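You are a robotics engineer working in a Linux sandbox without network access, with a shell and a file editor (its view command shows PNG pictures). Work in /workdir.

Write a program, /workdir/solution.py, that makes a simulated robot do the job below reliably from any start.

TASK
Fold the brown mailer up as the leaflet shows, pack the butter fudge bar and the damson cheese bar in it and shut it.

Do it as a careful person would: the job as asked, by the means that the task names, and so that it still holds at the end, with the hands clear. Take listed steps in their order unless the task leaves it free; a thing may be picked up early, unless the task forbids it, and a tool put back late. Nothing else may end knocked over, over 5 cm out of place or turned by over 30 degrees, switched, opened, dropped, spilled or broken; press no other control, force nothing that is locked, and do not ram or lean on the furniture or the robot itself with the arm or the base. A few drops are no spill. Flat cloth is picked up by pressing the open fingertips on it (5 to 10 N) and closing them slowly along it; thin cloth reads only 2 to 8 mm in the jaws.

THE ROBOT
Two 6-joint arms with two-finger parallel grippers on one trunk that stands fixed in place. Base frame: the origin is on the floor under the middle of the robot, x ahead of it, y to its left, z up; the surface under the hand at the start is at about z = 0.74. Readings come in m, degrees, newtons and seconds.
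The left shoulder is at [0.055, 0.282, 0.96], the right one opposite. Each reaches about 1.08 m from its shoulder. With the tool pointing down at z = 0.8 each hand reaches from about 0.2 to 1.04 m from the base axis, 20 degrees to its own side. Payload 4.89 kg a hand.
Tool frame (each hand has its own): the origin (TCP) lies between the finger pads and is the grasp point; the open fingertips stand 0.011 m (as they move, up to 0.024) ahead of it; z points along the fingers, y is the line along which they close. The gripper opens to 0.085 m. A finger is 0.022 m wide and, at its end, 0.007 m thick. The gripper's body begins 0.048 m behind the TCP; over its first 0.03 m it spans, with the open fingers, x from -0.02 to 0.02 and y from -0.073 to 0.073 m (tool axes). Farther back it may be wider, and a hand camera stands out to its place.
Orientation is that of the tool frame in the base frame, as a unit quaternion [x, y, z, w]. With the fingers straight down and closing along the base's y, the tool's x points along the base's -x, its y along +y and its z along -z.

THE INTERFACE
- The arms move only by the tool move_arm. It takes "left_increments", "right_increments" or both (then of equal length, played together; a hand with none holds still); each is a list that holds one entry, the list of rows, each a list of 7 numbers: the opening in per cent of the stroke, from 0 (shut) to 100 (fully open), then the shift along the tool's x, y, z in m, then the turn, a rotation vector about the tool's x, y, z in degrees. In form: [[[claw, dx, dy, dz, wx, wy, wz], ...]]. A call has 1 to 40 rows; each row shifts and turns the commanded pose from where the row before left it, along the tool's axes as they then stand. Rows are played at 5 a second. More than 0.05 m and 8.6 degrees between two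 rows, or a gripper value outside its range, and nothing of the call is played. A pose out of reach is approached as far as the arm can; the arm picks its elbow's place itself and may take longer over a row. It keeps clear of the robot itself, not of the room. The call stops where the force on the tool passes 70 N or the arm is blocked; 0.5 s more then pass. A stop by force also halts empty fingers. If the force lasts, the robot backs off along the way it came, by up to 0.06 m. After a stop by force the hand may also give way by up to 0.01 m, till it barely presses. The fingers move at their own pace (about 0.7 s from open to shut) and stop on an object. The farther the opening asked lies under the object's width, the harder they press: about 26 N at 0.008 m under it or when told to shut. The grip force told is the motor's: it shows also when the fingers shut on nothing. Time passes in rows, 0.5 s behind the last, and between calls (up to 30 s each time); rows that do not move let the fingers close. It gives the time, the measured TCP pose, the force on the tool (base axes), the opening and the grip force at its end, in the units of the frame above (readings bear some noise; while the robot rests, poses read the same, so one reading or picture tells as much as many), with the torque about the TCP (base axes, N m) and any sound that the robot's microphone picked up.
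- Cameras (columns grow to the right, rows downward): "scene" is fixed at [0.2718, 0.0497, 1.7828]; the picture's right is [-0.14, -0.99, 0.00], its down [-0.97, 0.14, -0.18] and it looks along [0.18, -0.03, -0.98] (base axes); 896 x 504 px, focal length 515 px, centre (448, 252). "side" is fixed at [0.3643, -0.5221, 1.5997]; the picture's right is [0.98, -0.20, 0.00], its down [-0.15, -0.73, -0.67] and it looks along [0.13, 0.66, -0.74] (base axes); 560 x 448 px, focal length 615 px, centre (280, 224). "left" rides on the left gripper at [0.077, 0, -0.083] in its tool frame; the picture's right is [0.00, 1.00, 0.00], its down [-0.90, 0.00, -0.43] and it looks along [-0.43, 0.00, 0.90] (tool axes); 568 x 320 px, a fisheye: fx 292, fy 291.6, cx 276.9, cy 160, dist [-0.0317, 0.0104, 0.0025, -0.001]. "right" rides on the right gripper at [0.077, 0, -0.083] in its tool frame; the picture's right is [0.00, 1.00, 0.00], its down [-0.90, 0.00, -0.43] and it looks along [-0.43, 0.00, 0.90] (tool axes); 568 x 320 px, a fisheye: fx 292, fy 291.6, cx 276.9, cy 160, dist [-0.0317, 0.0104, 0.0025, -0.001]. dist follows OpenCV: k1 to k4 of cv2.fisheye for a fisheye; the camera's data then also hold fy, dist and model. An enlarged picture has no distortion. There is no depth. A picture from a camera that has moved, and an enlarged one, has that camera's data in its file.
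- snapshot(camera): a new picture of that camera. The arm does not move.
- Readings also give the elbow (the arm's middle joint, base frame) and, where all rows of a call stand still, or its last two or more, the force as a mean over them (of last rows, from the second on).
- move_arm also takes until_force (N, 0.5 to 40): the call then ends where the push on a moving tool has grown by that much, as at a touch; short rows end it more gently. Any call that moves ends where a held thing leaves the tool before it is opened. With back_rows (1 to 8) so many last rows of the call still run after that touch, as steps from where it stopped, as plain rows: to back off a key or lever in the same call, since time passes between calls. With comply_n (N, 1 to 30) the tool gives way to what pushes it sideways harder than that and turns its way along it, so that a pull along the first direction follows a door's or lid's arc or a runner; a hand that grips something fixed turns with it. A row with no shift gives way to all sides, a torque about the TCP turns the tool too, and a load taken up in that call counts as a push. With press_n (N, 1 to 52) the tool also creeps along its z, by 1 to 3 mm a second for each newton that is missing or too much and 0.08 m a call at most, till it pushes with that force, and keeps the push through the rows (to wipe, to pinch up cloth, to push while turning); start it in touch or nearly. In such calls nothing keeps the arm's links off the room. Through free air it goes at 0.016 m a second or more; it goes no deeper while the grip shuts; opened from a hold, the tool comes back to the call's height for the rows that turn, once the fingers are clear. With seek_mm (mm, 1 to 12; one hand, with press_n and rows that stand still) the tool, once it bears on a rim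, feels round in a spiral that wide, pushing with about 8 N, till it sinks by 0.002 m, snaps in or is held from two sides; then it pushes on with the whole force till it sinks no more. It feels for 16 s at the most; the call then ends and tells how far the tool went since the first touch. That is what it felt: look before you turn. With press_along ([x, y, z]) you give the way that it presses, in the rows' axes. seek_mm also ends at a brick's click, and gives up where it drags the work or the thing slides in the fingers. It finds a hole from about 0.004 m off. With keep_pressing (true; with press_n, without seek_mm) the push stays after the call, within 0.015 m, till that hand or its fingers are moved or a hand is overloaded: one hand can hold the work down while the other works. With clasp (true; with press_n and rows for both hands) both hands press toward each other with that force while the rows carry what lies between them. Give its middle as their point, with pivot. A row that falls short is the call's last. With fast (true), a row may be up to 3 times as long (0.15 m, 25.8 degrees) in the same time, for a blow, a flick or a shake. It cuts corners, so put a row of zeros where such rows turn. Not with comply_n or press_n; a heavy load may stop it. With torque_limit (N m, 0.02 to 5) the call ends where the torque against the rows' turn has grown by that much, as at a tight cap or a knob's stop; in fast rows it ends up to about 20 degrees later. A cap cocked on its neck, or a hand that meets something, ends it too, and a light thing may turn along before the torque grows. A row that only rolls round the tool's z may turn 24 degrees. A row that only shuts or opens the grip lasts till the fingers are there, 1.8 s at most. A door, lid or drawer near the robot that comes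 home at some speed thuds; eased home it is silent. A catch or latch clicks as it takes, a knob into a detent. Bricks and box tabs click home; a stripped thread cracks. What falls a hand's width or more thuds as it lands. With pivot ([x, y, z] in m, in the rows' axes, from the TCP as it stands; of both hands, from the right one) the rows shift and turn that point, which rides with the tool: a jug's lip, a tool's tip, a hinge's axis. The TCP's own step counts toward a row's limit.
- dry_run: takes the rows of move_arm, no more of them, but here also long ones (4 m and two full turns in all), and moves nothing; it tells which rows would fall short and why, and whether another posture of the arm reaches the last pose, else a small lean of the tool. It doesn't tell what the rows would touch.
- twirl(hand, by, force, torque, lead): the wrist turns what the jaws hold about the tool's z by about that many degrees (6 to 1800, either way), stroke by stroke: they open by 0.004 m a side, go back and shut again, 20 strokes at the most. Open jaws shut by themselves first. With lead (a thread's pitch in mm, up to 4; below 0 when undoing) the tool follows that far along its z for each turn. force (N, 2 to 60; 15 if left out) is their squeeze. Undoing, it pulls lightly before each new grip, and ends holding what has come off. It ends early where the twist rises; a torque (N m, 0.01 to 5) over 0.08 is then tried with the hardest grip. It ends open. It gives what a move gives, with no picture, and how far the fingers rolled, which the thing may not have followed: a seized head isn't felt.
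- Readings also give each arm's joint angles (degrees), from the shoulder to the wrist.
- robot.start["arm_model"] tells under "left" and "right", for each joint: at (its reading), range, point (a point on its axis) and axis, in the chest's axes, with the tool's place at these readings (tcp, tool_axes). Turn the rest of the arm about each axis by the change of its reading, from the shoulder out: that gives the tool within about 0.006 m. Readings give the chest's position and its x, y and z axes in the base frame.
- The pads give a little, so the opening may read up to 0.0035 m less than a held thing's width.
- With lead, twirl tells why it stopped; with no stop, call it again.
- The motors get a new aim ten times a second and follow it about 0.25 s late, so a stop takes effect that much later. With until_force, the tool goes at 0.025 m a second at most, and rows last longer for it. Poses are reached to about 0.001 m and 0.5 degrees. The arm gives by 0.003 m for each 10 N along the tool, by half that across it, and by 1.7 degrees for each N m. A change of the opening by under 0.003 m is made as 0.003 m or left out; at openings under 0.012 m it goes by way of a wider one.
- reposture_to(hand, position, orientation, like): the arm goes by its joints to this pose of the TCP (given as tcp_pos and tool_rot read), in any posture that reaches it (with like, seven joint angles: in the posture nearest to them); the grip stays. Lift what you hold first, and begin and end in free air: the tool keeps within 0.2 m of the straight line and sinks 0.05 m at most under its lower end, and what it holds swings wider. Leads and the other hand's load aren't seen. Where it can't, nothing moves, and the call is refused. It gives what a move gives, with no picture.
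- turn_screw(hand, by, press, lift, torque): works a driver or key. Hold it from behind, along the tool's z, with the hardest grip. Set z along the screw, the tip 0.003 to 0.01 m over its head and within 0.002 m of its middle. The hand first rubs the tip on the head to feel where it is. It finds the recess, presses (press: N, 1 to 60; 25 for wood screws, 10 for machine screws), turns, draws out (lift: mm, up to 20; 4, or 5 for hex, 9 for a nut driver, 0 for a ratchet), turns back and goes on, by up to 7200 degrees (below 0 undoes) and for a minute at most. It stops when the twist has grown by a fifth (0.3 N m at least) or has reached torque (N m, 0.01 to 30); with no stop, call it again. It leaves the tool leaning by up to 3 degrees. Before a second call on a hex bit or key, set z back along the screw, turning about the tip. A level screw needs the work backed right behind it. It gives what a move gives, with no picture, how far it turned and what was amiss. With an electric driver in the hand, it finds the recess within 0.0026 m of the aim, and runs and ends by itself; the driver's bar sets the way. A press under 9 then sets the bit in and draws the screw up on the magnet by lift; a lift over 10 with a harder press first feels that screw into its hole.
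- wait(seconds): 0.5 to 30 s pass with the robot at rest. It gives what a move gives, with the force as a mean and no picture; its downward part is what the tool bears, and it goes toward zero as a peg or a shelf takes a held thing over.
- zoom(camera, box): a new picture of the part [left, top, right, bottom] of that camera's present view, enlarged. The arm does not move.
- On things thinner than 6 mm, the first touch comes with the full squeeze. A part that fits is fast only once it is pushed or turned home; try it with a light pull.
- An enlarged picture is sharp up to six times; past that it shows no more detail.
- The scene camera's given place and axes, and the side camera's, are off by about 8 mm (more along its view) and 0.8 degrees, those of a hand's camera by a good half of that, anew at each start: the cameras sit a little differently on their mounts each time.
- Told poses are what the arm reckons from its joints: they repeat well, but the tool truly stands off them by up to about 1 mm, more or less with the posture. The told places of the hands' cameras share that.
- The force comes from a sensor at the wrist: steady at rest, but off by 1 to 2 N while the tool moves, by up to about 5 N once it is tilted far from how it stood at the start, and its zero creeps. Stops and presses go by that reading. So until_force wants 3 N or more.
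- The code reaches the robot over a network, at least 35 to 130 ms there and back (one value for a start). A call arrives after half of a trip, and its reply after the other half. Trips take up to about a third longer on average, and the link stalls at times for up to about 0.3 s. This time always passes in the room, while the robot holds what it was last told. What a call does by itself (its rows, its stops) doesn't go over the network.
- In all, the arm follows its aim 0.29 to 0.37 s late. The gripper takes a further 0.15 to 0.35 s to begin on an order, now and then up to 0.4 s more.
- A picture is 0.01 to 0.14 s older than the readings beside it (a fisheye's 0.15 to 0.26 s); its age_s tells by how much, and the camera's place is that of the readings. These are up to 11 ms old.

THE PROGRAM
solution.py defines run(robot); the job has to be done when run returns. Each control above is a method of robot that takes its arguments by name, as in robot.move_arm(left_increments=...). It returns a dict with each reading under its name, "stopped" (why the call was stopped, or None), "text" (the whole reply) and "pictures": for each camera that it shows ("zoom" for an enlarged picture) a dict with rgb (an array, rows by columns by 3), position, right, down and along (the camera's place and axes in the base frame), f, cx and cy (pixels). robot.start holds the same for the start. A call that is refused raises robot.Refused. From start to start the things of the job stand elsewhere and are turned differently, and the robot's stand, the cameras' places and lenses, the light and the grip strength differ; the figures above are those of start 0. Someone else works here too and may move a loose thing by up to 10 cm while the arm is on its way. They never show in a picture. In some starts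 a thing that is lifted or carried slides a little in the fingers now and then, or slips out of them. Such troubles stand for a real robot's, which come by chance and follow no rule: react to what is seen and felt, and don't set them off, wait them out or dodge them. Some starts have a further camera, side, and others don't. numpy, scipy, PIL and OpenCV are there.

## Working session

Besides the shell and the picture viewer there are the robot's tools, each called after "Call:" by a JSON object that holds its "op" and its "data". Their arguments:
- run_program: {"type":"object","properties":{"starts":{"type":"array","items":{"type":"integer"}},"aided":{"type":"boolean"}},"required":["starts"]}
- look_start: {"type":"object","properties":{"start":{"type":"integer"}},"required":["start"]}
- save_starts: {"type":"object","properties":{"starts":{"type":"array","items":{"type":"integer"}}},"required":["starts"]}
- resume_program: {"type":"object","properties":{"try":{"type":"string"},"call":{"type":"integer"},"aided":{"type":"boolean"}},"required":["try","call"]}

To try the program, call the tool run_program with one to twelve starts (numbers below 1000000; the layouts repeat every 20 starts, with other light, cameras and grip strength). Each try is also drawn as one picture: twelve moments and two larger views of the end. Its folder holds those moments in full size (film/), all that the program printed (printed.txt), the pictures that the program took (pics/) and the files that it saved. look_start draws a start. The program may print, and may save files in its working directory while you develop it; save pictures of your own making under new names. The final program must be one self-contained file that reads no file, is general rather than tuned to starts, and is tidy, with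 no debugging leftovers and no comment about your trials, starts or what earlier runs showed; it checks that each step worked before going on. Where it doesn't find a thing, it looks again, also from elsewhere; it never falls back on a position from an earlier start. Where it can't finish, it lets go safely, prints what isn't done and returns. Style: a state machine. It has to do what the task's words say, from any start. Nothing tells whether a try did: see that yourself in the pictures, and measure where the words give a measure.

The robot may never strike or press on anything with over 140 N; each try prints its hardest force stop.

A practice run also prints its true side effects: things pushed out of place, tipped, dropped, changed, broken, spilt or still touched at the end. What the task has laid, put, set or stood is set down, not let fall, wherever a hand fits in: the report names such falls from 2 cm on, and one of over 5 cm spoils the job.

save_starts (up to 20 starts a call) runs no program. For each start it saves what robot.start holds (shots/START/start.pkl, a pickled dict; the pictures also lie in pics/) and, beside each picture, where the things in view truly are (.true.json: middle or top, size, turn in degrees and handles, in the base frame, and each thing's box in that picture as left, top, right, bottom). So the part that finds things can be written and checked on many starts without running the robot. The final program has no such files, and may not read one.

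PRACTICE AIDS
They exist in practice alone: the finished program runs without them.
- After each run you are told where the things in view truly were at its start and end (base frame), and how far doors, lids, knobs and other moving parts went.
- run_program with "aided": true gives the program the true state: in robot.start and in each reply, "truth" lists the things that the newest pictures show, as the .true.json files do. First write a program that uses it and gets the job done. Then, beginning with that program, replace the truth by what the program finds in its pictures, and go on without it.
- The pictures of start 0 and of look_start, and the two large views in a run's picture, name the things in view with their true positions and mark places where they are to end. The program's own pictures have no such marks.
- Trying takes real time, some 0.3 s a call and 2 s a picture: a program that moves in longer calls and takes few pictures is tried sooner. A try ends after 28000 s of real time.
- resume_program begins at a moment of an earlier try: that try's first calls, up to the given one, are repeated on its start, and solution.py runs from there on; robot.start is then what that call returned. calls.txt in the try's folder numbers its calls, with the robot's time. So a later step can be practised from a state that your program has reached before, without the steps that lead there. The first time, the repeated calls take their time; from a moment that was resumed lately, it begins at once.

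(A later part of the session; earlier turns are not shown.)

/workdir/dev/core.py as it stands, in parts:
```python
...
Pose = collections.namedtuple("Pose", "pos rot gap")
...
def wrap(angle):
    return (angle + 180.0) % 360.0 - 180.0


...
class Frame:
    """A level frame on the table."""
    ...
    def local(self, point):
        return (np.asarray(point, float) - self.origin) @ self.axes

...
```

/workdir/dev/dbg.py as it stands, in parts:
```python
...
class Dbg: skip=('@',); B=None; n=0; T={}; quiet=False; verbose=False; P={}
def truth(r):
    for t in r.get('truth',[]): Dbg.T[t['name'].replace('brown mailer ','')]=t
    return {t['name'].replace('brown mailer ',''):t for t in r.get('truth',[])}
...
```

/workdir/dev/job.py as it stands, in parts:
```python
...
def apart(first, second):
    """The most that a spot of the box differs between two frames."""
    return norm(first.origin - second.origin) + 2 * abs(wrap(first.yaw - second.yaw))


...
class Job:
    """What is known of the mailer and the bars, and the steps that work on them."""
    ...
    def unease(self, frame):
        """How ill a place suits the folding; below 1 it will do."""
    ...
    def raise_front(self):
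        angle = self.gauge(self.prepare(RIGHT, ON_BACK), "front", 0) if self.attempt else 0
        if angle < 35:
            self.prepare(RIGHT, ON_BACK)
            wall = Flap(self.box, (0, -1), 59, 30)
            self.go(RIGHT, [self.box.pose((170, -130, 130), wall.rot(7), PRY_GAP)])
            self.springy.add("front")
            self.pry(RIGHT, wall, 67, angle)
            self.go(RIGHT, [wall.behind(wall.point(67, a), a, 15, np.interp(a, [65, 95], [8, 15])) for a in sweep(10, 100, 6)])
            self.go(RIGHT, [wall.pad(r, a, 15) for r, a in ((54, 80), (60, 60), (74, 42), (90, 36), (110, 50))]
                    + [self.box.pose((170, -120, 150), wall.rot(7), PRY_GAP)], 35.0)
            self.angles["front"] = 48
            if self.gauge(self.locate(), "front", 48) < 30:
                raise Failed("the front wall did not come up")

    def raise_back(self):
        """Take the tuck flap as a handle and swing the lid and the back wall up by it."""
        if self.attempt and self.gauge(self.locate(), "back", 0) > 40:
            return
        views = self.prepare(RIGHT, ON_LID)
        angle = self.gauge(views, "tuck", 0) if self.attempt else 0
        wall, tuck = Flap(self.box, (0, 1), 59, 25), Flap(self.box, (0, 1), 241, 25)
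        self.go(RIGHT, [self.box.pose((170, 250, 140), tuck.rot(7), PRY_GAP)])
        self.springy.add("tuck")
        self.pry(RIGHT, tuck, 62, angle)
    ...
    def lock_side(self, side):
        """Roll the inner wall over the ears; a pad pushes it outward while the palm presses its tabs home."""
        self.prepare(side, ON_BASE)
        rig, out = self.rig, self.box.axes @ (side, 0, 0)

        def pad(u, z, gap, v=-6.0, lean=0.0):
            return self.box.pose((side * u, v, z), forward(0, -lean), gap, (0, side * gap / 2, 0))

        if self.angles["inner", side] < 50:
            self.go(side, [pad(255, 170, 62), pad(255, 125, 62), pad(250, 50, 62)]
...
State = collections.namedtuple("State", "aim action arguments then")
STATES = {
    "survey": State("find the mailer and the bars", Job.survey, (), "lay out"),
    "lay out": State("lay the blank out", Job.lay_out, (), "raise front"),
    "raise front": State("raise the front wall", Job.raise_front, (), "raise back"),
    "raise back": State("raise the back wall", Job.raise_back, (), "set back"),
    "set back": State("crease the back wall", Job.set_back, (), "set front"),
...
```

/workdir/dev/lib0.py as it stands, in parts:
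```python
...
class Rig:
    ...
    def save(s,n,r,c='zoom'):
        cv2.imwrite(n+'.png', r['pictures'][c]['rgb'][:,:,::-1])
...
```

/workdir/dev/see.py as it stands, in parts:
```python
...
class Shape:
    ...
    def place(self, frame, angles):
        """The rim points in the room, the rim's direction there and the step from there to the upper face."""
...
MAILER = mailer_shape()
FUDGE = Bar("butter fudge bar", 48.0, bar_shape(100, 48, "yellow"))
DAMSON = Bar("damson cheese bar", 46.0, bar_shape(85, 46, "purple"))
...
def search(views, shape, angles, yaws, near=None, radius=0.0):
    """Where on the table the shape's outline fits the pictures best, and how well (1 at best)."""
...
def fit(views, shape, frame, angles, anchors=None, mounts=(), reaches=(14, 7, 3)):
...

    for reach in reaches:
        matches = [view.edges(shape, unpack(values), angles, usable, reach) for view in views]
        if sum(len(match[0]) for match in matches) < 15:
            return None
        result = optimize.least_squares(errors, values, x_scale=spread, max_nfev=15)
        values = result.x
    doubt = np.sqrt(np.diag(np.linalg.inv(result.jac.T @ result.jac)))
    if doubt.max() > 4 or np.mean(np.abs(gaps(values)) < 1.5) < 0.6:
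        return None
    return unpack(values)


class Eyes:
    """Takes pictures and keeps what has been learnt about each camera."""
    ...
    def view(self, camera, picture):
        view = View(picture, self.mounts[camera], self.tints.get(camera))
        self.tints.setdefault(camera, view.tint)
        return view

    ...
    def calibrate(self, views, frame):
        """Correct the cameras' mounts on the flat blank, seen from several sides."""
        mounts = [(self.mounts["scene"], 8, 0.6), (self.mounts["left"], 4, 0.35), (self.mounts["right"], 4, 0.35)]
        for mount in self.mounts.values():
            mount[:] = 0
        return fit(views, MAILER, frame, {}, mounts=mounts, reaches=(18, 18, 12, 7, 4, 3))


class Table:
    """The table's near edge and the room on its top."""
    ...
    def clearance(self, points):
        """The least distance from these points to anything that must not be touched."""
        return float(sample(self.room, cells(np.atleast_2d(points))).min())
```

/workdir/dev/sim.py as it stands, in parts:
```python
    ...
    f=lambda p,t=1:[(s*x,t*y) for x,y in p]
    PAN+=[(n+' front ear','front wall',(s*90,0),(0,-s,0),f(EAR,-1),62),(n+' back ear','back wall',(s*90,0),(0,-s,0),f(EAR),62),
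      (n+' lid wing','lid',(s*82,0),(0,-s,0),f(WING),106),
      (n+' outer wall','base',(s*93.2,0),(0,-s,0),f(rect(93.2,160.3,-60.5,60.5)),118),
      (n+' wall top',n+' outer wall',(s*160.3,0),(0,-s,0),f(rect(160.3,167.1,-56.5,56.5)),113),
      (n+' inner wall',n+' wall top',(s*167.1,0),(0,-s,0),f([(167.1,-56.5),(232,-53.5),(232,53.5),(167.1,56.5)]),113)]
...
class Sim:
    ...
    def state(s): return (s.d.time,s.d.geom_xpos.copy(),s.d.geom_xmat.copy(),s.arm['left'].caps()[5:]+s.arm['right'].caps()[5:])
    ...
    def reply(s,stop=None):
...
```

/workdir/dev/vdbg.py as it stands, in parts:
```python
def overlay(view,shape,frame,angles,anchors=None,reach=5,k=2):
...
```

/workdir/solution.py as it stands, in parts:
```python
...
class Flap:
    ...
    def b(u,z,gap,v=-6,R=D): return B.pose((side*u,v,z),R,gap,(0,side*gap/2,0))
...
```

```bash
cd /workdir && cat > dev/w.py <<'EOF'

# ---- dev wrapper: logs vision against truth, saves the job at each state, can stop or resume
import pickle as _pk, base64 as _b64, zlib as _zl, time as _tm
class W: stop=None; resume=None; first=None; calls=0; last={}; edit=None; moves=False
class _Proxy:
    def __init__(s,r): s._r=r; s.start=r.start; s.Refused=r.Refused; truth(r.start)
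    def __getattr__(s,n):
        f=getattr(s._r,n)
        def call(*a,**k):
            r=f(*a,**k); W.calls+=1; T=truth(r); W.last.update({n:(W.calls,t) for n,t in T.items()}); return r
        return call
def _tname(n):
    S={-1:'left',1:'right'}
    if isinstance(n,str): return {'front':'front wall','back':'back wall','lid':'lid','tuck':'tuck flap'}[n]
    return S[n[1]]+' '+{'ear':('front ear' if n[-1]<0 else 'back ear'),'wing':'lid wing','outer':'outer wall','top':'wall top','inner':'inner wall'}[n[0]]
def _err(f,name='brown mailer',half=False):
    if name not in W.last or f is None: return '?' if f else 'None'
    c,t=W.last[name]; e=Frame(t['centre'][0]*1000,t['centre'][1]*1000,t['yaw']); d=e.local(f.origin); a=wrap(f.yaw-e.yaw)
    if half: a=wrap(2*a)/2
    return f"{d[0]:.1f},{d[1]:.1f},{a:.1f}"+('' if W.calls-c<4 else f'(old{W.calls-c})')
_fit=fit
def fit(views,shape,frame,angles,*a,**k):
    r=_fit(views,shape,frame,angles,*a,**k)
    n='brown mailer' if shape is MAILER else FUDGE.name if shape is FUDGE.shape else DAMSON.name
    print(f"  fit#{W.calls} {n[0]} n{len(views)} moved {apart(r,frame) if r else -1:.1f} err {_err(r,n,shape is not MAILER)}")
    if r and shape is MAILER: Dbg.B=r
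    return r
_gauge=Job.gauge
def gauge(s,views,name,*a,**k):
    r=_gauge(s,views,name,*a,**k); c,t=W.last.get(_tname(name),(0,{}))
    print(f"  gauge {name} {r:.0f} true {t.get('now','?')}"+('' if W.calls-c<4 else f'(old{W.calls-c})')); return r
Job.gauge=gauge
def _dump(job,name):
    d={k:v for k,v in job.__dict__.items() if k not in('rig','eyes','bars','table','box','holder')}
    fr=lambda f:None if f is None else (*f.origin[:2],f.yaw,f.origin[2])
    d.update(_box=fr(job.box),_bars={b.name:fr(f) for b,f in job.bars.items()},_holder=job.holder and (job.holder[0],tuple(job.holder[1])),_mounts=job.eyes.mounts,_tints=job.eyes.tints,
      _table=job.table and {k:(np.round(v).astype(np.int16) if getattr(v,'ndim',0)==2 else v) for k,v in job.table.__dict__.items()},_aim={h:tuple(p) for h,p in job.rig.aim.items()},_calls=W.calls,_name=name)
    open(f"state_{W.calls:04d}_{name.replace(' ','_')}.pk",'wb').write(_zl.compress(_pk.dumps(d)))
def _load(job,blob):
    d=_pk.loads(_zl.decompress(_b64.b64decode(blob)))
    job.__dict__.update({k:v for k,v in d.items() if k[0]!='_'})
    job.box=Dbg.B=Frame(*d['_box']); job.bars={b:Frame(*d['_bars'][b.name]) for b in (FUDGE,DAMSON) if b.name in d['_bars']}
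    job.holder=d['_holder'] and (d['_holder'][0],next(h for h in globals().values() if isinstance(h,Hold) and h[:2]==d['_holder'][1][:2]))
    for k,v in d['_mounts'].items(): job.eyes.mounts[k][:]=v
    job.eyes.tints=d['_tints']; job.table=Table.__new__(Table); job.table.__dict__.update({k:(v.astype(float)) for k,v in d['_table'].items()})
    job.rig.aim={h:Pose(*p) for h,p in d['_aim'].items()}; W.calls=d['_calls']; return d['_name']
_init=Job.__init__
def _mk(name,state):
    def act(job,*a):
        if name==W.stop: raise SystemExit
        print(f"== {name} try{job.attempt} call {W.calls} t={job.rig.reply['time']:.0f} cpu={_tm.process_time()-W.cpu:.0f}"); _dump(job,name)
        r=state.action(job,*a)
        if name=='survey':
            print('  mounts',{k:np.round(v,2).tolist() for k,v in job.eyes.mounts.items()}); print('  edge',job.table.line[0].round(3),job.table.line[1].round(),'bars',[_err(f,b.name,True) for b,f in job.bars.items()])
        if name in('survey','lay out'): print('  box',job.box.origin[:2],round(job.box.yaw,1),'unease',round(job.unease(job.box),2),'clear',round(job.table.clearance(MAILER.place(job.box,{})[0])))
        return r
    return state._replace(action=act)
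for _n in STATES: STATES[_n]=_mk(_n,STATES[_n])
_run=run
def run(robot):
    W.cpu=_tm.process_time(); Dbg.quiet=not W.moves
    if W.resume:
        def init(job,r):
            _init(job,r); n=_load(job,W.resume); STATES['survey']=State('resume',lambda j:W.edit and W.edit(j),(),W.first or n)
        Job.__init__=init
    try: _run(_Proxy(robot))
    except SystemExit: print('stopped at',W.stop,'call',W.calls)
EOF
cat > dv.sh <<'EOF'
#!/bin/bash
# dv.sh 'python settings' [state file]  -> solution.py with dev wrapper
cd /workdir/dev && cat core.py dbg.py see.py job.py w.py > ../solution.py; cd ..
echo "$1" >> solution.py
if [ -n "$2" ]; then echo "W.resume='$(base64 -w0 $2)'" >> solution.py; fi
python3 -m py_compile solution.py
EOF
chmod +x dv.sh && ./dv.sh "W.stop='raise front'"
```

```text
(no output)
```

Call:
{"op": "run_program", "data": {"starts": [2,5,8,13], "aided": true}}

```text
start 2: the program ran to its end; ended at 86 s after 65 calls; force stops 0; side effects: none; picture: runs/028_start2/film.png
truly, at the start (base frame, m): brown mailer middle [0.499, -0.126, 0.741], turned 66.0 degrees; butter fudge bar middle [0.57, 0.188, 0.75], turned -156.0 degrees; brown mailer inside top [0.495, -0.125, 0.743], turned 66.0 degrees; damson cheese bar middle [0.634, -0.382, 0.75], turned -32.0 degrees; brown mailer left front ear middle [0.535, -0.27, 0.741], turned to -0.0 degrees (shut 90.0, open 0.0); brown mailer left inner wall middle [0.418, -0.309, 0.741], turned to 0.0 degrees (shut 90.0, open 0.0); brown mailer left wall top middle [0.433, -0.276, 0.741], turned to 0.0 degrees (shut 90.0, open 0.0); brown mailer front wall middle [0.583, -0.164, 0.741], turned to 0.0 degrees (shut 90.0, open 0.0); brown mailer right inner wall middle [0.58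, 0.057, 0.741], turned to 0.0 degrees (shut 90.0, open 0.0); brown mailer left outer wall middle [0.448, -0.242, 0.741], turned to -0.0 degrees (shut 90.0, open 0.0); brown mailer right wall top middle [0.566, 0.023, 0.741], turned to 0.0 degrees (shut 90.0, open 0.0); brown mailer right outer wall middle [0.551, -0.01, 0.741], turned to -0.0 degrees (shut 90.0, open 0.0); brown mailer right back ear middle [0.463, 0.017, 0.741], turned to 0.0 degrees (shut 90.0, open 0.0); brown mailer right lid wing middle [0.375, 0.046, 0.741], turned to 0.0 degrees (shut 90.0, open 0.0); brown mailer right front ear middle [0.63, -0.057, 0.741], turned to -0.0 degrees (shut 90.0, open 0.0); leaflet middle [0.885, -0.096, 0.873], turned -88.0 degrees
truly, at the end (base frame, m): brown mailer middle [0.499, -0.126, 0.741], turned 66.0 degrees; butter fudge bar middle [0.57, 0.188, 0.75], turned -156.0 degrees; brown mailer inside top [0.495, -0.125, 0.743], turned 66.0 degrees; damson cheese bar middle [0.634, -0.382, 0.75], turned -32.0 degrees; brown mailer left inner wall middle [0.418, -0.309, 0.741], turned to 0.0 degrees (shut 90.0, open 0.0); brown mailer left wall top middle [0.433, -0.276, 0.741], turned to 0.0 degrees (shut 90.0, open 0.0); brown mailer left front ear middle [0.535, -0.27, 0.741], turned to -0.0 degrees (shut 90.0, open 0.0); brown mailer left outer wall middle [0.448, -0.242, 0.741], turned to -0.0 degrees (shut 90.0, open 0.0); brown mailer right lid wing middle [0.375, 0.046, 0.741], turned to 0.0 degrees (shut 90.0, open 0.0); brown mailer right back ear middle [0.463, 0.017, 0.741], turned to 0.0 degrees (shut 90.0, open 0.0); brown mailer right inner wall middle [0.58, 0.057, 0.741], turned to 0.0 degrees (shut 90.0, open 0.0); brown mailer left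 back ear middle [0.369, -0.195, 0.741], turned to 0.0 degrees (shut 90.0, open 0.0); brown mailer right wall top middle [0.566, 0.023, 0.741], turned to 0.0 degrees (shut 90.0, open 0.0); brown mailer right outer wall middle [0.551, -0.01, 0.741], turned to -0.0 degrees (shut 90.0, open 0.0); brown mailer front wall middle [0.583, -0.164, 0.741], turned to 0.0 degrees (shut 90.0, open 0.0); brown mailer left lid wing middle [0.288, -0.149, 0.741], turned to 0.0 degrees (shut 90.0, open 0.0)
truly, parts that move: brown mailer left front ear turns from 90 (shut) to 0 (open) degrees: -0 at the start, -0 to -0 on the way, -0 at the end; brown mailer left inner wall turns from 90 (shut) to 0 (open) degrees: 0 at the start, 0 to 0 on the way, 0 at the end; brown mailer left wall top turns from 90 (shut) to 0 (open) degrees: 0 at the start, 0 to 0 on the way, 0 at the end; brown mailer front wall turns from 90 (shut) to 0 (open) degrees: 0 at the start, 0 to 0 on the way, 0 at the end; brown mailer right inner wall turns from 90 (shut) to 0 (open) degrees: 0 at the start, 0 to 0 on the way, 0 at the end; brown mailer left outer wall turns from 90 (shut) to 0 (open) degrees: -0 at the start, -0 to -0 on the way, -0 at the end; brown mailer right wall top turns from 90 (shut) to 0 (open) degrees: 0 at the start, 0 to 0 on the way, 0 at the end; brown mailer right outer wall turns from 90 (shut) to 0 (open) degrees: -0 at the start, -0 to -0 on the way, -0 at the end
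== survey try0 call 0 t=0 cpu=0
  fit#10 b n7 moved -1.0 err None
Could not find the mailer and the bars: the flat blank is not to be seen.
== survey try1 call 14 t=20 cpu=3
  fit#27 b n7 moved -1.0 err None
Could not find the mailer and the bars: the flat blank is not to be seen.
== survey try2 call 31 t=43 cpu=6
  fit#44 b n7 moved -1.0 err None
Could not find the mailer and the bars: the flat blank is not to be seen.
== survey try3 call 48 t=64 cpu=9
  fit#61 b n7 moved -1.0 err None
Could not find the mailer and the bars: the flat blank is not to be seen.
Not done: find the mailer and the bars; lay the blank out; raise the front wall; raise the back wall; crease the back wall; crease the front wall; fold the right ears in; fold the left ears in; square the walls; raise the left wall; lock the left wall; raise the right wall; lock the right wall; pack the butter fudge bar; pack the damson cheese bar; fold the tuck flap; fold the lid's right wing; fold the lid's left wing; shut the lid.

start 5: the program ran to its end; ended at 89 s after 65 calls; force stops 0; side effects: none; picture: runs/028_start5/film.png
truly, at the start (base frame, m): brown mailer middle [0.59, 0.139, 0.741], turned -103.0 degrees; butter fudge bar middle [0.734, 0.37, 0.75], turned 165.0 degrees; brown mailer inside top [0.594, 0.138, 0.743], turned -103.0 degrees; damson cheese bar middle [0.732, -0.195, 0.75], turned 179.0 degrees; brown mailer left inner wall middle [0.634, 0.334, 0.741], turned to 0.0 degrees (shut 90.0, open 0.0); brown mailer right inner wall middle [0.547, -0.056, 0.741], turned to 0.0 degrees (shut 90.0, open 0.0); brown mailer left wall top middle [0.626, 0.299, 0.741], turned to 0.0 degrees (shut 90.0, open 0.0); brown mailer right wall top middle [0.555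, -0.021, 0.741], turned to 0.0 degrees (shut 90.0, open 0.0); brown mailer left outer wall middle [0.618, 0.263, 0.741], turned to -0.0 degrees (shut 90.0, open 0.0); brown mailer right outer wall middle [0.563, 0.015, 0.741], turned to -0.0 degrees (shut 90.0, open 0.0); brown mailer left back ear middle [0.705, 0.232, 0.741], turned to 0.0 degrees (shut 90.0, open 0.0); brown mailer right back ear middle [0.654, 0.006, 0.741], turned to 0.0 degrees (shut 90.0, open 0.0); brown mailer left front ear middle [0.527, 0.272, 0.741], turned to -0.0 degrees (shut 90.0, open 0.0); brown mailer right front ear middle [0.476, 0.045, 0.741], turned to -0.0 degrees (shut 90.0, open 0.0); brown mailer left lid wing middle [0.793, 0.203, 0.741], turned to 0.0 degrees (shut 90.0, open 0.0); brown mailer right lid wing middle [0.747, -0.006, 0.741], turned to 0.0 degrees (shut 90.0, open 0.0)
truly, at the end (base frame, m): brown mailer middle [0.59, 0.139, 0.741], turned -103.0 degrees; butter fudge bar middle [0.734, 0.37, 0.75], turned 165.0 degrees; brown mailer inside top [0.594, 0.138, 0.743], turned -103.0 degrees; damson cheese bar middle [0.732, -0.195, 0.75], turned 179.0 degrees; brown mailer left inner wall middle [0.634, 0.334, 0.741], turned to 0.0 degrees (shut 90.0, open 0.0); brown mailer left wall top middle [0.626, 0.299, 0.741], turned to 0.0 degrees (shut 90.0, open 0.0); brown mailer left outer wall middle [0.618, 0.263, 0.741], turned to -0.0 degrees (shut 90.0, open 0.0); brown mailer left front ear middle [0.527, 0.272, 0.741], turned to -0.0 degrees (shut 90.0, open 0.0); brown mailer right inner wall middle [0.547, -0.056, 0.741], turned to 0.0 degrees (shut 90.0, open 0.0); brown mailer left back ear middle [0.705, 0.232, 0.741], turned to 0.0 degrees (shut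 90.0, open 0.0); brown mailer right wall top middle [0.555, -0.021, 0.741], turned to 0.0 degrees (shut 90.0, open 0.0); brown mailer right back ear middle [0.654, 0.006, 0.741], turned to 0.0 degrees (shut 90.0, open 0.0); brown mailer right outer wall middle [0.563, 0.015, 0.741], turned to -0.0 degrees (shut 90.0, open 0.0); brown mailer front wall middle [0.501, 0.159, 0.741], turned to 0.0 degrees (shut 90.0, open 0.0); brown mailer right lid wing middle [0.747, -0.006, 0.741], turned to 0.0 degrees (shut 90.0, open 0.0); brown mailer left lid wing middle [0.793, 0.203, 0.741], turned to 0.0 degrees (shut 90.0, open 0.0)
truly, parts that move: brown mailer left inner wall turns from 90 (shut) to 0 (open) degrees: 0 at the start, 0 to 0 on the way, 0 at the end; brown mailer right inner wall turns from 90 (shut) to 0 (open) degrees: 0 at the start, 0 to 0 on the way, 0 at the end; brown mailer left wall top turns from 90 (shut) to 0 (open) degrees: 0 at the start, 0 to 0 on the way, 0 at the end; brown mailer right wall top turns from 90 (shut) to 0 (open) degrees: 0 at the start, 0 to 0 on the way, 0 at the end; brown mailer left outer wall turns from 90 (shut) to 0 (open) degrees: -0 at the start, -0 to -0 on the way, -0 at the end; brown mailer right outer wall turns from 90 (shut) to 0 (open) degrees: -0 at the start, -0 to -0 on the way, -0 at the end; brown mailer left back ear turns from 90 (shut) to 0 (open) degrees: 0 at the start, 0 to 0 on the way, 0 at the end; brown mailer right back ear turns from 90 (shut) to 0 (open) degrees: 0 at the start, 0 to 0 on the way, 0 at the end
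== survey try0 call 0 t=0 cpu=0
  fit#10 b n7 moved -1.0 err None
Could not find the mailer and the bars: the flat blank is not to be seen.
== survey try1 call 14 t=20 cpu=3
  fit#27 b n7 moved -1.0 err None
Could not find the mailer and the bars: the flat blank is not to be seen.
== survey try2 call 31 t=43 cpu=5
  fit#44 b n7 moved -1.0 err None
Could not find the mailer and the bars: the flat blank is not to be seen.
== survey try3 call 48 t=66 cpu=8
  fit#61 b n7 moved -1.0 err None
Could not find the mailer and the bars: the flat blank is not to be seen.
Not done: find the mailer and the bars; lay the blank out; raise the front wall; raise the back wall; crease the back wall; crease the front wall; fold the right ears in; fold the left ears in; square the walls; raise the left wall; lock the left wall; raise the right wall; lock the right wall; pack the butter fudge bar; pack the damson cheese bar; fold the tuck flap; fold the lid's right wing; fold the lid's left wing; shut the lid.

start 8: the program ran to its end; ended at 87 s after 65 calls; force stops 0; side effects: none; picture: runs/028_start8/film.png
truly, at the start (base frame, m): brown mailer middle [0.662, -0.16, 0.741], turned 0.0 degrees; butter fudge bar middle [0.773, 0.239, 0.75], turned 101.0 degrees; brown mailer inside top [0.662, -0.156, 0.743], turned 0.0 degrees; damson cheese bar middle [0.721, -0.452, 0.75], turned -132.0 degrees; brown mailer tuck flap middle [0.66, 0.111, 0.741], turned to -0.0 degrees (shut 90.0, open 0.0); brown mailer lid middle [0.661, 0.024, 0.741], turned to -0.0 degrees (shut 90.0, open 0.0); brown mailer left lid wing middle [0.554, 0.024, 0.741], turned to 0.0 degrees (shut 90.0, open 0.0); brown mailer right lid wing middle [0.767, 0.025, 0.741], turned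 to 0.0 degrees (shut 90.0, open 0.0); brown mailer back wall middle [0.661, -0.067, 0.741], turned to -0.0 degrees (shut 90.0, open 0.0); brown mailer left back ear middle [0.545, -0.069, 0.741], turned to 0.0 degrees (shut 90.0, open 0.0); brown mailer right back ear middle [0.777, -0.068, 0.741], turned to 0.0 degrees (shut 90.0, open 0.0); brown mailer left front ear middle [0.546, -0.252, 0.741], turned to -0.0 degrees (shut 90.0, open 0.0); brown mailer front wall middle [0.662, -0.252, 0.741], turned to 0.0 degrees (shut 90.0, open 0.0); brown mailer left outer wall middle [0.535, -0.16, 0.741], turned to -0.0 degrees (shut 90.0, open 0.0); brown mailer right outer wall middle [0.789, -0.159, 0.741], turned to -0.0 degrees (shut 90.0, open 0.0); brown mailer left wall top middle [0.498, -0.161, 0.741], turned to 0.0 degrees (shut 90.0, open 0.0)
truly, at the end (base frame, m): brown mailer middle [0.662, -0.16, 0.741], turned 0.0 degrees; butter fudge bar middle [0.773, 0.239, 0.75], turned 101.0 degrees; brown mailer inside top [0.662, -0.156, 0.743], turned 0.0 degrees; damson cheese bar middle [0.721, -0.452, 0.75], turned -132.0 degrees; brown mailer tuck flap middle [0.66, 0.111, 0.741], turned to -0.0 degrees (shut 90.0, open 0.0); brown mailer front wall middle [0.662, -0.252, 0.741], turned to 0.0 degrees (shut 90.0, open 0.0); brown mailer left front ear middle [0.546, -0.252, 0.741], turned to -0.0 degrees (shut 90.0, open 0.0); brown mailer lid middle [0.661, 0.024, 0.741], turned to -0.0 degrees (shut 90.0, open 0.0); brown mailer left lid wing middle [0.554, 0.024, 0.741], turned to 0.0 degrees (shut 90.0, open 0.0); brown mailer right front ear middle [0.779, -0.25, 0.741], turned to -0.0 degrees (shut 90.0, open 0.0); brown mailer left outer wall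 middle [0.535, -0.16, 0.741], turned to -0.0 degrees (shut 90.0, open 0.0); brown mailer left wall top middle [0.498, -0.161, 0.741], turned to 0.0 degrees (shut 90.0, open 0.0); brown mailer right lid wing middle [0.767, 0.025, 0.741], turned to 0.0 degrees (shut 90.0, open 0.0); brown mailer left inner wall middle [0.462, -0.161, 0.741], turned to 0.0 degrees (shut 90.0, open 0.0); brown mailer right outer wall middle [0.789, -0.159, 0.741], turned to -0.0 degrees (shut 90.0, open 0.0); brown mailer back wall middle [0.661, -0.067, 0.741], turned to -0.0 degrees (shut 90.0, open 0.0)
truly, parts that move: brown mailer tuck flap turns from 90 (shut) to 0 (open) degrees: -0 at the start, -0 to -0 on the way, -0 at the end; brown mailer lid turns from 90 (shut) to 0 (open) degrees: -0 at the start, -0 to -0 on the way, -0 at the end; brown mailer left lid wing turns from 90 (shut) to 0 (open) degrees: 0 at the start, 0 to 0 on the way, 0 at the end; brown mailer right lid wing turns from 90 (shut) to 0 (open) degrees: 0 at the start, 0 to 0 on the way, 0 at the end; brown mailer back wall turns from 90 (shut) to 0 (open) degrees: -0 at the start, -0 to -0 on the way, -0 at the end; brown mailer left back ear turns from 90 (shut) to 0 (open) degrees: 0 at the start, 0 to 0 on the way, 0 at the end; brown mailer right back ear turns from 90 (shut) to 0 (open) degrees: 0 at the start, 0 to 0 on the way, 0 at the end; brown mailer left front ear turns from 90 (shut) to 0 (open) degrees: -0 at the start, -0 to -0 on the way, -0 at the end
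== survey try0 call 0 t=0 cpu=0
  fit#10 b n7 moved -1.0 err None
Could not find the mailer and the bars: the flat blank is not to be seen.
== survey try1 call 14 t=20 cpu=3
  fit#27 b n7 moved -1.0 err None
Could not find the mailer and the bars: the flat blank is not to be seen.
== survey try2 call 31 t=42 cpu=6
  fit#44 b n7 moved -1.0 err None
Could not find the mailer and the bars: the flat blank is not to be seen.
== survey try3 call 48 t=65 cpu=9
  fit#61 b n7 moved -1.0 err None
Could not find the mailer and the bars: the flat blank is not to be seen.
Not done: find the mailer and the bars; lay the blank out; raise the front wall; raise the back wall; crease the back wall; crease the front wall; fold the right ears in; fold the left ears in; square the walls; raise the left wall; lock the left wall; raise the right wall; lock the right wall; pack the butter fudge bar; pack the damson cheese bar; fold the tuck flap; fold the lid's right wing; fold the lid's left wing; shut the lid.

start 13: the program ran to its end; ended at 83 s after 65 calls; force stops 0; side effects: none; picture: runs/028_start13/film.png
truly, at the start (base frame, m): brown mailer middle [0.381, -0.046, 0.741], turned -59.0 degrees; butter fudge bar middle [0.53, 0.222, 0.75], turned 154.0 degrees; brown mailer inside top [0.385, -0.044, 0.743], turned -59.0 degrees; damson cheese bar middle [0.513, -0.349, 0.75], turned -139.0 degrees; brown mailer right inner wall middle [0.486, -0.217, 0.741], turned to 0.0 degrees (shut 90.0, open 0.0); brown mailer left lid wing middle [0.483, 0.141, 0.741], turned to 0.0 degrees (shut 90.0, open 0.0); brown mailer tuck flap middle [0.612, 0.095, 0.741], turned to -0.0 degrees (shut 90.0, open 0.0); brown mailer lid middle [0.538, 0.05, 0.741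], turned to -0.0 degrees (shut 90.0, open 0.0); brown mailer right wall top middle [0.467, -0.186, 0.741], turned to 0.0 degrees (shut 90.0, open 0.0); brown mailer left back ear middle [0.399, 0.101, 0.741], turned to 0.0 degrees (shut 90.0, open 0.0); brown mailer right outer wall middle [0.448, -0.154, 0.741], turned to -0.0 degrees (shut 90.0, open 0.0); brown mailer back wall middle [0.461, 0.002, 0.741], turned to -0.0 degrees (shut 90.0, open 0.0); leaflet middle [0.802, 0.044, 0.873], turned -76.0 degrees; brown mailer right back ear middle [0.52, -0.098, 0.741], turned to 0.0 degrees (shut 90.0, open 0.0); brown mailer right lid wing middle [0.594, -0.041, 0.741], turned to 0.0 degrees (shut 90.0, open 0.0); brown mailer right front ear middle [0.364, -0.193, 0.741], turned to -0.0 degrees (shut 90.0, open 0.0)
truly, at the end (base frame, m): brown mailer middle [0.381, -0.046, 0.741], turned -59.0 degrees; butter fudge bar middle [0.53, 0.222, 0.75], turned 154.0 degrees; brown mailer inside top [0.385, -0.044, 0.743], turned -59.0 degrees; damson cheese bar middle [0.513, -0.349, 0.75], turned -139.0 degrees; brown mailer right inner wall middle [0.486, -0.217, 0.741], turned to 0.0 degrees (shut 90.0, open 0.0); brown mailer right wall top middle [0.467, -0.186, 0.741], turned to 0.0 degrees (shut 90.0, open 0.0); brown mailer left lid wing middle [0.483, 0.141, 0.741], turned to 0.0 degrees (shut 90.0, open 0.0); brown mailer right front ear middle [0.364, -0.193, 0.741], turned to -0.0 degrees (shut 90.0, open 0.0); brown mailer right outer wall middle [0.448, -0.154, 0.741], turned to -0.0 degrees (shut 90.0, open 0.0); brown mailer left back ear middle [0.399, 0.101, 0.741], turned to 0.0 degrees (shut 90.0, open 0.0); brown mailer right back ear middle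 [0.52, -0.098, 0.741], turned to 0.0 degrees (shut 90.0, open 0.0); brown mailer left inner wall middle [0.277, 0.125, 0.741], turned to 0.0 degrees (shut 90.0, open 0.0); brown mailer left wall top middle [0.296, 0.094, 0.741], turned to 0.0 degrees (shut 90.0, open 0.0); brown mailer lid middle [0.538, 0.05, 0.741], turned to -0.0 degrees (shut 90.0, open 0.0); brown mailer tuck flap middle [0.612, 0.095, 0.741], turned to -0.0 degrees (shut 90.0, open 0.0); brown mailer left outer wall middle [0.315, 0.063, 0.741], turned to -0.0 degrees (shut 90.0, open 0.0)
truly, parts that move: brown mailer right inner wall turns from 90 (shut) to 0 (open) degrees: 0 at the start, 0 to 0 on the way, 0 at the end; brown mailer left lid wing turns from 90 (shut) to 0 (open) degrees: 0 at the start, 0 to 0 on the way, 0 at the end; brown mailer tuck flap turns from 90 (shut) to 0 (open) degrees: -0 at the start, -0 to -0 on the way, -0 at the end; brown mailer lid turns from 90 (shut) to 0 (open) degrees: -0 at the start, -0 to -0 on the way, -0 at the end; brown mailer right wall top turns from 90 (shut) to 0 (open) degrees: 0 at the start, 0 to 0 on the way, 0 at the end; brown mailer left back ear turns from 90 (shut) to 0 (open) degrees: 0 at the start, 0 to 0 on the way, 0 at the end; brown mailer right outer wall turns from 90 (shut) to 0 (open) degrees: -0 at the start, -0 to -0 on the way, -0 at the end; brown mailer back wall turns from 90 (shut) to 0 (open) degrees: -0 at the start, -0 to -0 on the way, -0 at the end
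== survey try0 call 0 t=0 cpu=0
  fit#10 b n7 moved -1.0 err None
Could not find the mailer and the bars: the flat blank is not to be seen.
== survey try1 call 14 t=19 cpu=3
  fit#27 b n7 moved -1.0 err None
Could not find the mailer and the bars: the flat blank is not to be seen.
== survey try2 call 31 t=40 cpu=6
  fit#44 b n7 moved -1.0 err None
Could not find the mailer and the bars: the flat blank is not to be seen.
== survey try3 call 48 t=62 cpu=9
  fit#61 b n7 moved -1.0 err None
Could not find the mailer and the bars: the flat blank is not to be seen.
Not done: find the mailer and the bars; lay the blank out; raise the front wall; raise the back wall; crease the back wall; crease the front wall; fold the right ears in; fold the left ears in; square the walls; raise the left wall; lock the left wall; raise the right wall; lock the right wall; pack the butter fudge bar; pack the damson cheese bar; fold the tuck flap; fold the lid's right wing; fold the lid's left wing; shut the lid.
```

```bash
cd /workdir && ls runs/028_start2 runs/028_start2/pics | head -40 && cat runs/028_start2/pics/002_left.json | head -c 900; echo; cat dev/vdbg.py; python3 -c "
import json;print([t for t in json.load(open('shots/2/pics/000_scene.true.json'))['things'] if t['name']=='brown mailer'])" ; ls shots/2 shots/2/pics
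```

```text
runs/028_start2:
calls.txt
film
film.png
pics
printed.txt
solution.py
state_0000_survey.pk
state_0014_survey.pk
state_0031_survey.pk
state_0048_survey.pk

runs/028_start2/pics:
000_left.json
000_left.png
000_right.json
000_right.png
000_scene.json
000_scene.png
000_side.json
000_side.png
002_left.json
002_left.png
003_right.json
003_right.png
006_left.json
006_left.png
007_right.json
007_right.png
009_left.json
009_left.png
010_right.json
010_right.png
011_scene.json
011_scene.png
018_scene.json
018_scene.png
019_left.json
019_left.png
020_right.json
{"position": [0.3229, 0.0054, 1.0233], "right": [-0.7062, 0.708, -0.0005], "down": [0.6372, 0.6359, 0.4354], "along": [0.3086, 0.3071, -0.9003], "f": 292.0, "cx": 276.9, "cy": 160.0, "fy": 291.6, "dist": [-0.0317, 0.0104, 0.0025, -0.001], "model": "fisheye", "age_s": 0.178}
def overlay(view,shape,frame,angles,anchors=None,reach=5,k=2):
    im=cv2.resize(np.ascontiguousarray(view.lens['rgb']),None,fx=k,fy=k,interpolation=cv2.INTER_CUBIC)
    pts,_,half=shape.place(frame,angles); P=lambda p:tuple(int(round(x)) for x in np.clip((p+.5)*k-.5,-9999,9999))
    for p in view.project(pts+half): cv2.circle(im,P(p),0,(0,0,255),-1)
    usable=np.array([anchors is None or n in anchors for n in shape.panels])[shape.owner]
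    i,f,px,o=view.edges(shape,frame,angles,usable,reach); g=np.sum((view.project(pts[i]+f[:,None]*half[i])-px)*o,1)
    for p,d,e in zip(px,o,g): cv2.line(im,P(p),P(p-d*e*5),(255,0,0) if e<0 else (255,255,0),1)
    return im,g
[{'name': 'brown mailer', 'centre': [0.499, -0.126, 0.741], 'size': [0.186, 0.118, 0.003], 'yaw': 66.0, 'tilt': 0, 'foot_top_z': [0.74, 0.743], 'box': [412, 231, 517, 303]}]
shots/2:
pics
start.pkl

shots/2/pics:
000_left.json
000_left.png
000_left.true.json
000_right.json
000_right.png
000_right.true.json
000_scene.json
000_scene.png
000_scene.true.json
000_side.json
000_side.png
000_side.true.json
```

```bash
cd /workdir && head -14 runs/028_start2/calls.txt | tr '\n' ';'; cat > dev/off.py <<'EOF'
import json,glob,os,sys,time
from PIL import Image
for f in ('core.py','see.py','vdbg.py','job.py'): exec(open('/workdir/dev/'+f).read())
np.set_printoptions(precision=2,suppress=True,linewidth=200)
def load(p):
    d=json.load(open(p[:-4]+'.json')); d['rgb']=np.array(Image.open(p).convert('RGB')); return d
def cam(p): return os.path.basename(p)[:-4].split('_')[1]
def pics(run,lo,hi): return [p for p in sorted(glob.glob(f'/workdir/runs/{run}/pics/*.png')) if lo<=int(os.path.basename(p).split('_')[0])<=hi and cam(p)!='side']
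def true0(s,name='brown mailer'):
    for f in glob.glob(f'/workdir/shots/{s%20}/pics/*.true.json'):
        for t in json.load(open(f))['things']:
            if t['name']==name: return Frame(t['centre'][0]*1000,t['centre'][1]*1000,t['yaw'])
def err(f,t): return None if f is None else np.array([*t.local(f.origin)[:2],wrap(f.yaw-t.yaw)])
def tile(ims,cols,name='/workdir/pics/o.png'):
    h=max(i.shape[0] for i in ims); w=max(i.shape[1] for i in ims); rows=-(-len(ims)//cols); o=np.zeros((rows*h,cols*w,3),np.uint8)
    for n,i in enumerate(ims): o[n//cols*h:n//cols*h+i.shape[0],n%cols*w:n%cols*w+i.shape[1]]=i
    Image.fromarray(o).save(name)
EOF
sed -i 's/if doubt.max() > 4 or/if doubt[:3].max() > 4 or/' dev/see.py
cat > dev/v3.py <<'EOF'
exec(open('/workdir/dev/off.py').read())
for s in (2,5,8,13):
  for lo,hi in ((1,11),(21,32),(42,53)):
    run=f'028_start{s}'; E=Eyes(None)
    for p in pics(run,0,0): E.view(cam(p),load(p))
    P=pics(run,lo,hi); P=P[-1:]+P[:-1]; V=[E.view(cam(p),load(p)) for p in P]
    g,sc=search(V,MAILER,{},np.arange(-180,180,4)); t=time.time(); f=E.calibrate(V,g)
    print(s,len(V),round(sc,2),err(f,true0(s)),f and round(f.yaw,2),[m for m in E.mounts.values()],round(time.time()-t,1))
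    if f and lo==1:
        O=[overlay(v,MAILER,f,{},k=1) for v in V]; print('   ',[(len(g),round(float(np.median(abs(g))),2)) for _,g in O])
        if s==2: tile([o[0] for o in O[1:]],2)
EOF
python3 dev/v3.py
```

```text
1 3.4 s move_arm;2 3.6 s snapshot;3 3.7 s snapshot;4 6.0 s move_arm;5 6.1 s snapshot;6 6.1 s snapshot;7 9.5 s move_arm;8 9.5 s snapshot;9 9.6 s snapshot;10 9.7 s snapshot;11 15.2 s move_arm;12 16.1 s move_arm;13 19.4 s move_arm;14 20.4 s move_arm;2 7 0.81 [-0.29 -0.28 -0.12] 65.88 [array([ 0.22, -0.2 , -2.  ,  0.38, -0.46, -0.69]), array([ 1.7 , -0.13,  1.  ,  0.19, -1.01,  0.46]), array([-2.4 ,  0.02, -5.56,  0.04,  0.31,  0.22])] 1.7
    [(355, 0.16), (236, 0.27), (302, 0.27), (345, 0.19), (342, 0.22), (335, 0.22), (317, 0.41)]
2 7 0.81 [-0.02 -0.19 -0.17] 65.83 [array([-0.06, -0.09, -1.91,  0.38, -0.45, -0.64]), array([ 1.96, -0.13,  1.38,  0.19, -1.05,  0.5 ]), array([-2.08, -0.45, -5.63,  0.  ,  0.29,  0.26])] 1.5
2 7 0.81 [ 0.11 -0.08 -0.17] 65.83 [array([-0.15, -0.02, -2.  ,  0.38, -0.46, -0.64]), array([ 2.08, -0.12,  1.17,  0.18, -1.04,  0.49]), array([-1.61, -0.54, -5.97, -0.  ,  0.26,  0.25])] 1.3
5 7 0.9 [ 0.15 -0.04  0.81] -102.19 [array([ 0.8 ,  5.48, -5.33,  0.03,  0.12,  0.32]), array([-1.16, -0.48,  0.41,  0.25,  0.38, -0.81]), array([-2.38, -1.31, -7.85, -0.01,  0.09, -0.34])] 1.3
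    [(415, 0.18), (290, 0.23), (293, 0.24), (380, 0.22), (395, 0.18), (414, 0.27), (405, 0.28)]
5 7 0.9 [-0.03 -0.16  0.81] -102.19 [array([ 1.  ,  5.58, -5.36,  0.03,  0.1 ,  0.32]), array([-0.9 , -0.81,  0.53,  0.23,  0.36, -0.81]), array([-2.46, -1.25, -7.52, -0.  ,  0.1 , -0.35])] 1.2
5 7 0.9 [ 0.16 -0.07  0.85] -102.15 [array([ 1.11,  5.46, -5.26,  0.03,  0.1 ,  0.28]), array([-1.14, -0.7 ,  0.57,  0.26,  0.38, -0.83]), array([-2.57, -1.22, -7.78,  0.01,  0.11, -0.36])] 1.2
8 7 0.89 [0.91 0.1  0.84] 0.84 [array([ 0.15,  0.52,  7.86,  0.3 ,  0.16, -0.96]), array([ 0.58,  2.25,  0.42,  0.17,  0.25, -0.62]), array([-0.56,  1.82, -5.2 , -0.36,  0.02, -0.49])] 1.5
    [(419, 0.18), (253, 0.22), (263, 0.42), (374, 0.23), (357, 0.21), (352, 0.36), (360, 0.36)]
8 7 0.89 [0.93 0.35 0.84] 0.84 [array([ 0.06,  0.49,  7.85,  0.29,  0.15, -0.97]), array([ 0.91,  2.38,  0.51,  0.2 ,  0.22, -0.65]), array([-0.43,  1.64, -4.98, -0.37,  0.02, -0.5 ])] 1.6
8 7 0.89 [0.9  0.33 0.88] 0.88 [array([ 0.13,  0.67,  7.77,  0.3 ,  0.15, -1.  ]), array([ 0.77,  2.15,  0.32,  0.17,  0.26, -0.67]), array([-0.74,  1.54, -5.06, -0.39,  0.05, -0.5 ])] 1.4
13 7 0.81 [-0.93  1.4   0.26] -58.74 [array([-3.67, -4.53, -8.36,  0.76, -0.79, -0.59]), array([ 2.06, -6.29, -3.  , -0.24, -0.25,  0.29]), array([ 0.78,  2.23,  2.21,  0.38, -0.26,  0.47])] 1.3
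    [(395, 0.18), (273, 0.29), (271, 0.22), (360, 0.19), (313, 0.17), (374, 0.39), (342, 0.19)]
13 7 0.81 [-0.77  1.26  0.26] -58.74 [array([-3.62, -4.61, -8.36,  0.76, -0.78, -0.61]), array([ 2.58, -6.28, -2.99, -0.25, -0.35,  0.26]), array([ 0.57,  2.01,  2.2 ,  0.34, -0.26,  0.46])] 1.4
13 7 0.81 [-0.9   1.2   0.24] -58.76 [array([-3.71, -4.73, -8.43,  0.74, -0.77, -0.58]), array([ 2.55, -6.76, -2.95, -0.3 , -0.34,  0.29]), array([ 0.81,  2.09,  1.92,  0.38, -0.26,  0.47])] 1.2
```

View /workdir/pics/o.png

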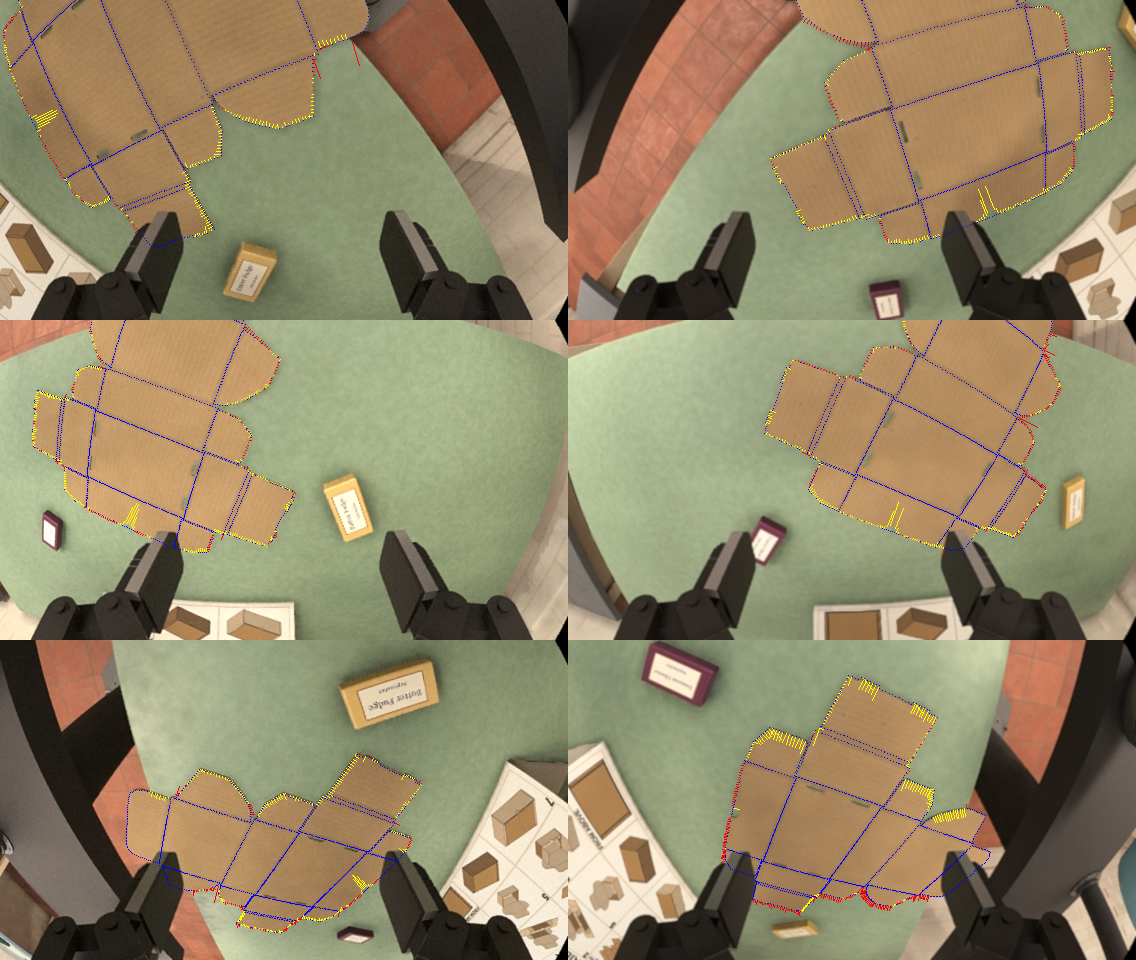

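```bash
cd /workdir && python3 - <<'EOF'
p='dev/w.py'; s=open(p).read()
s=s.replace("class W: stop","""import builtins as _bi
def print(*a,**k):
    with open('log.txt','a') as f: _bi.print(*a,file=f,**k)
class W: stop""")
open(p,'w').write(s)
EOF
cat > lg.sh <<'EOF'
#!/bin/bash
# lg.sh [run number] [grep -v pattern] [width]
cd /workdir; n=${1:-$(ls runs | tail -1 | cut -d_ -f1)}; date
for d in runs/${n}_start*; do echo "#### $d"; grep -vE "${2:-^@@}" $d/log.txt | cut -c1-${3:-200}; done
EOF
chmod +x lg.sh; ./dv.sh "W.stop='raise front'"
```

```text
(no output)
```

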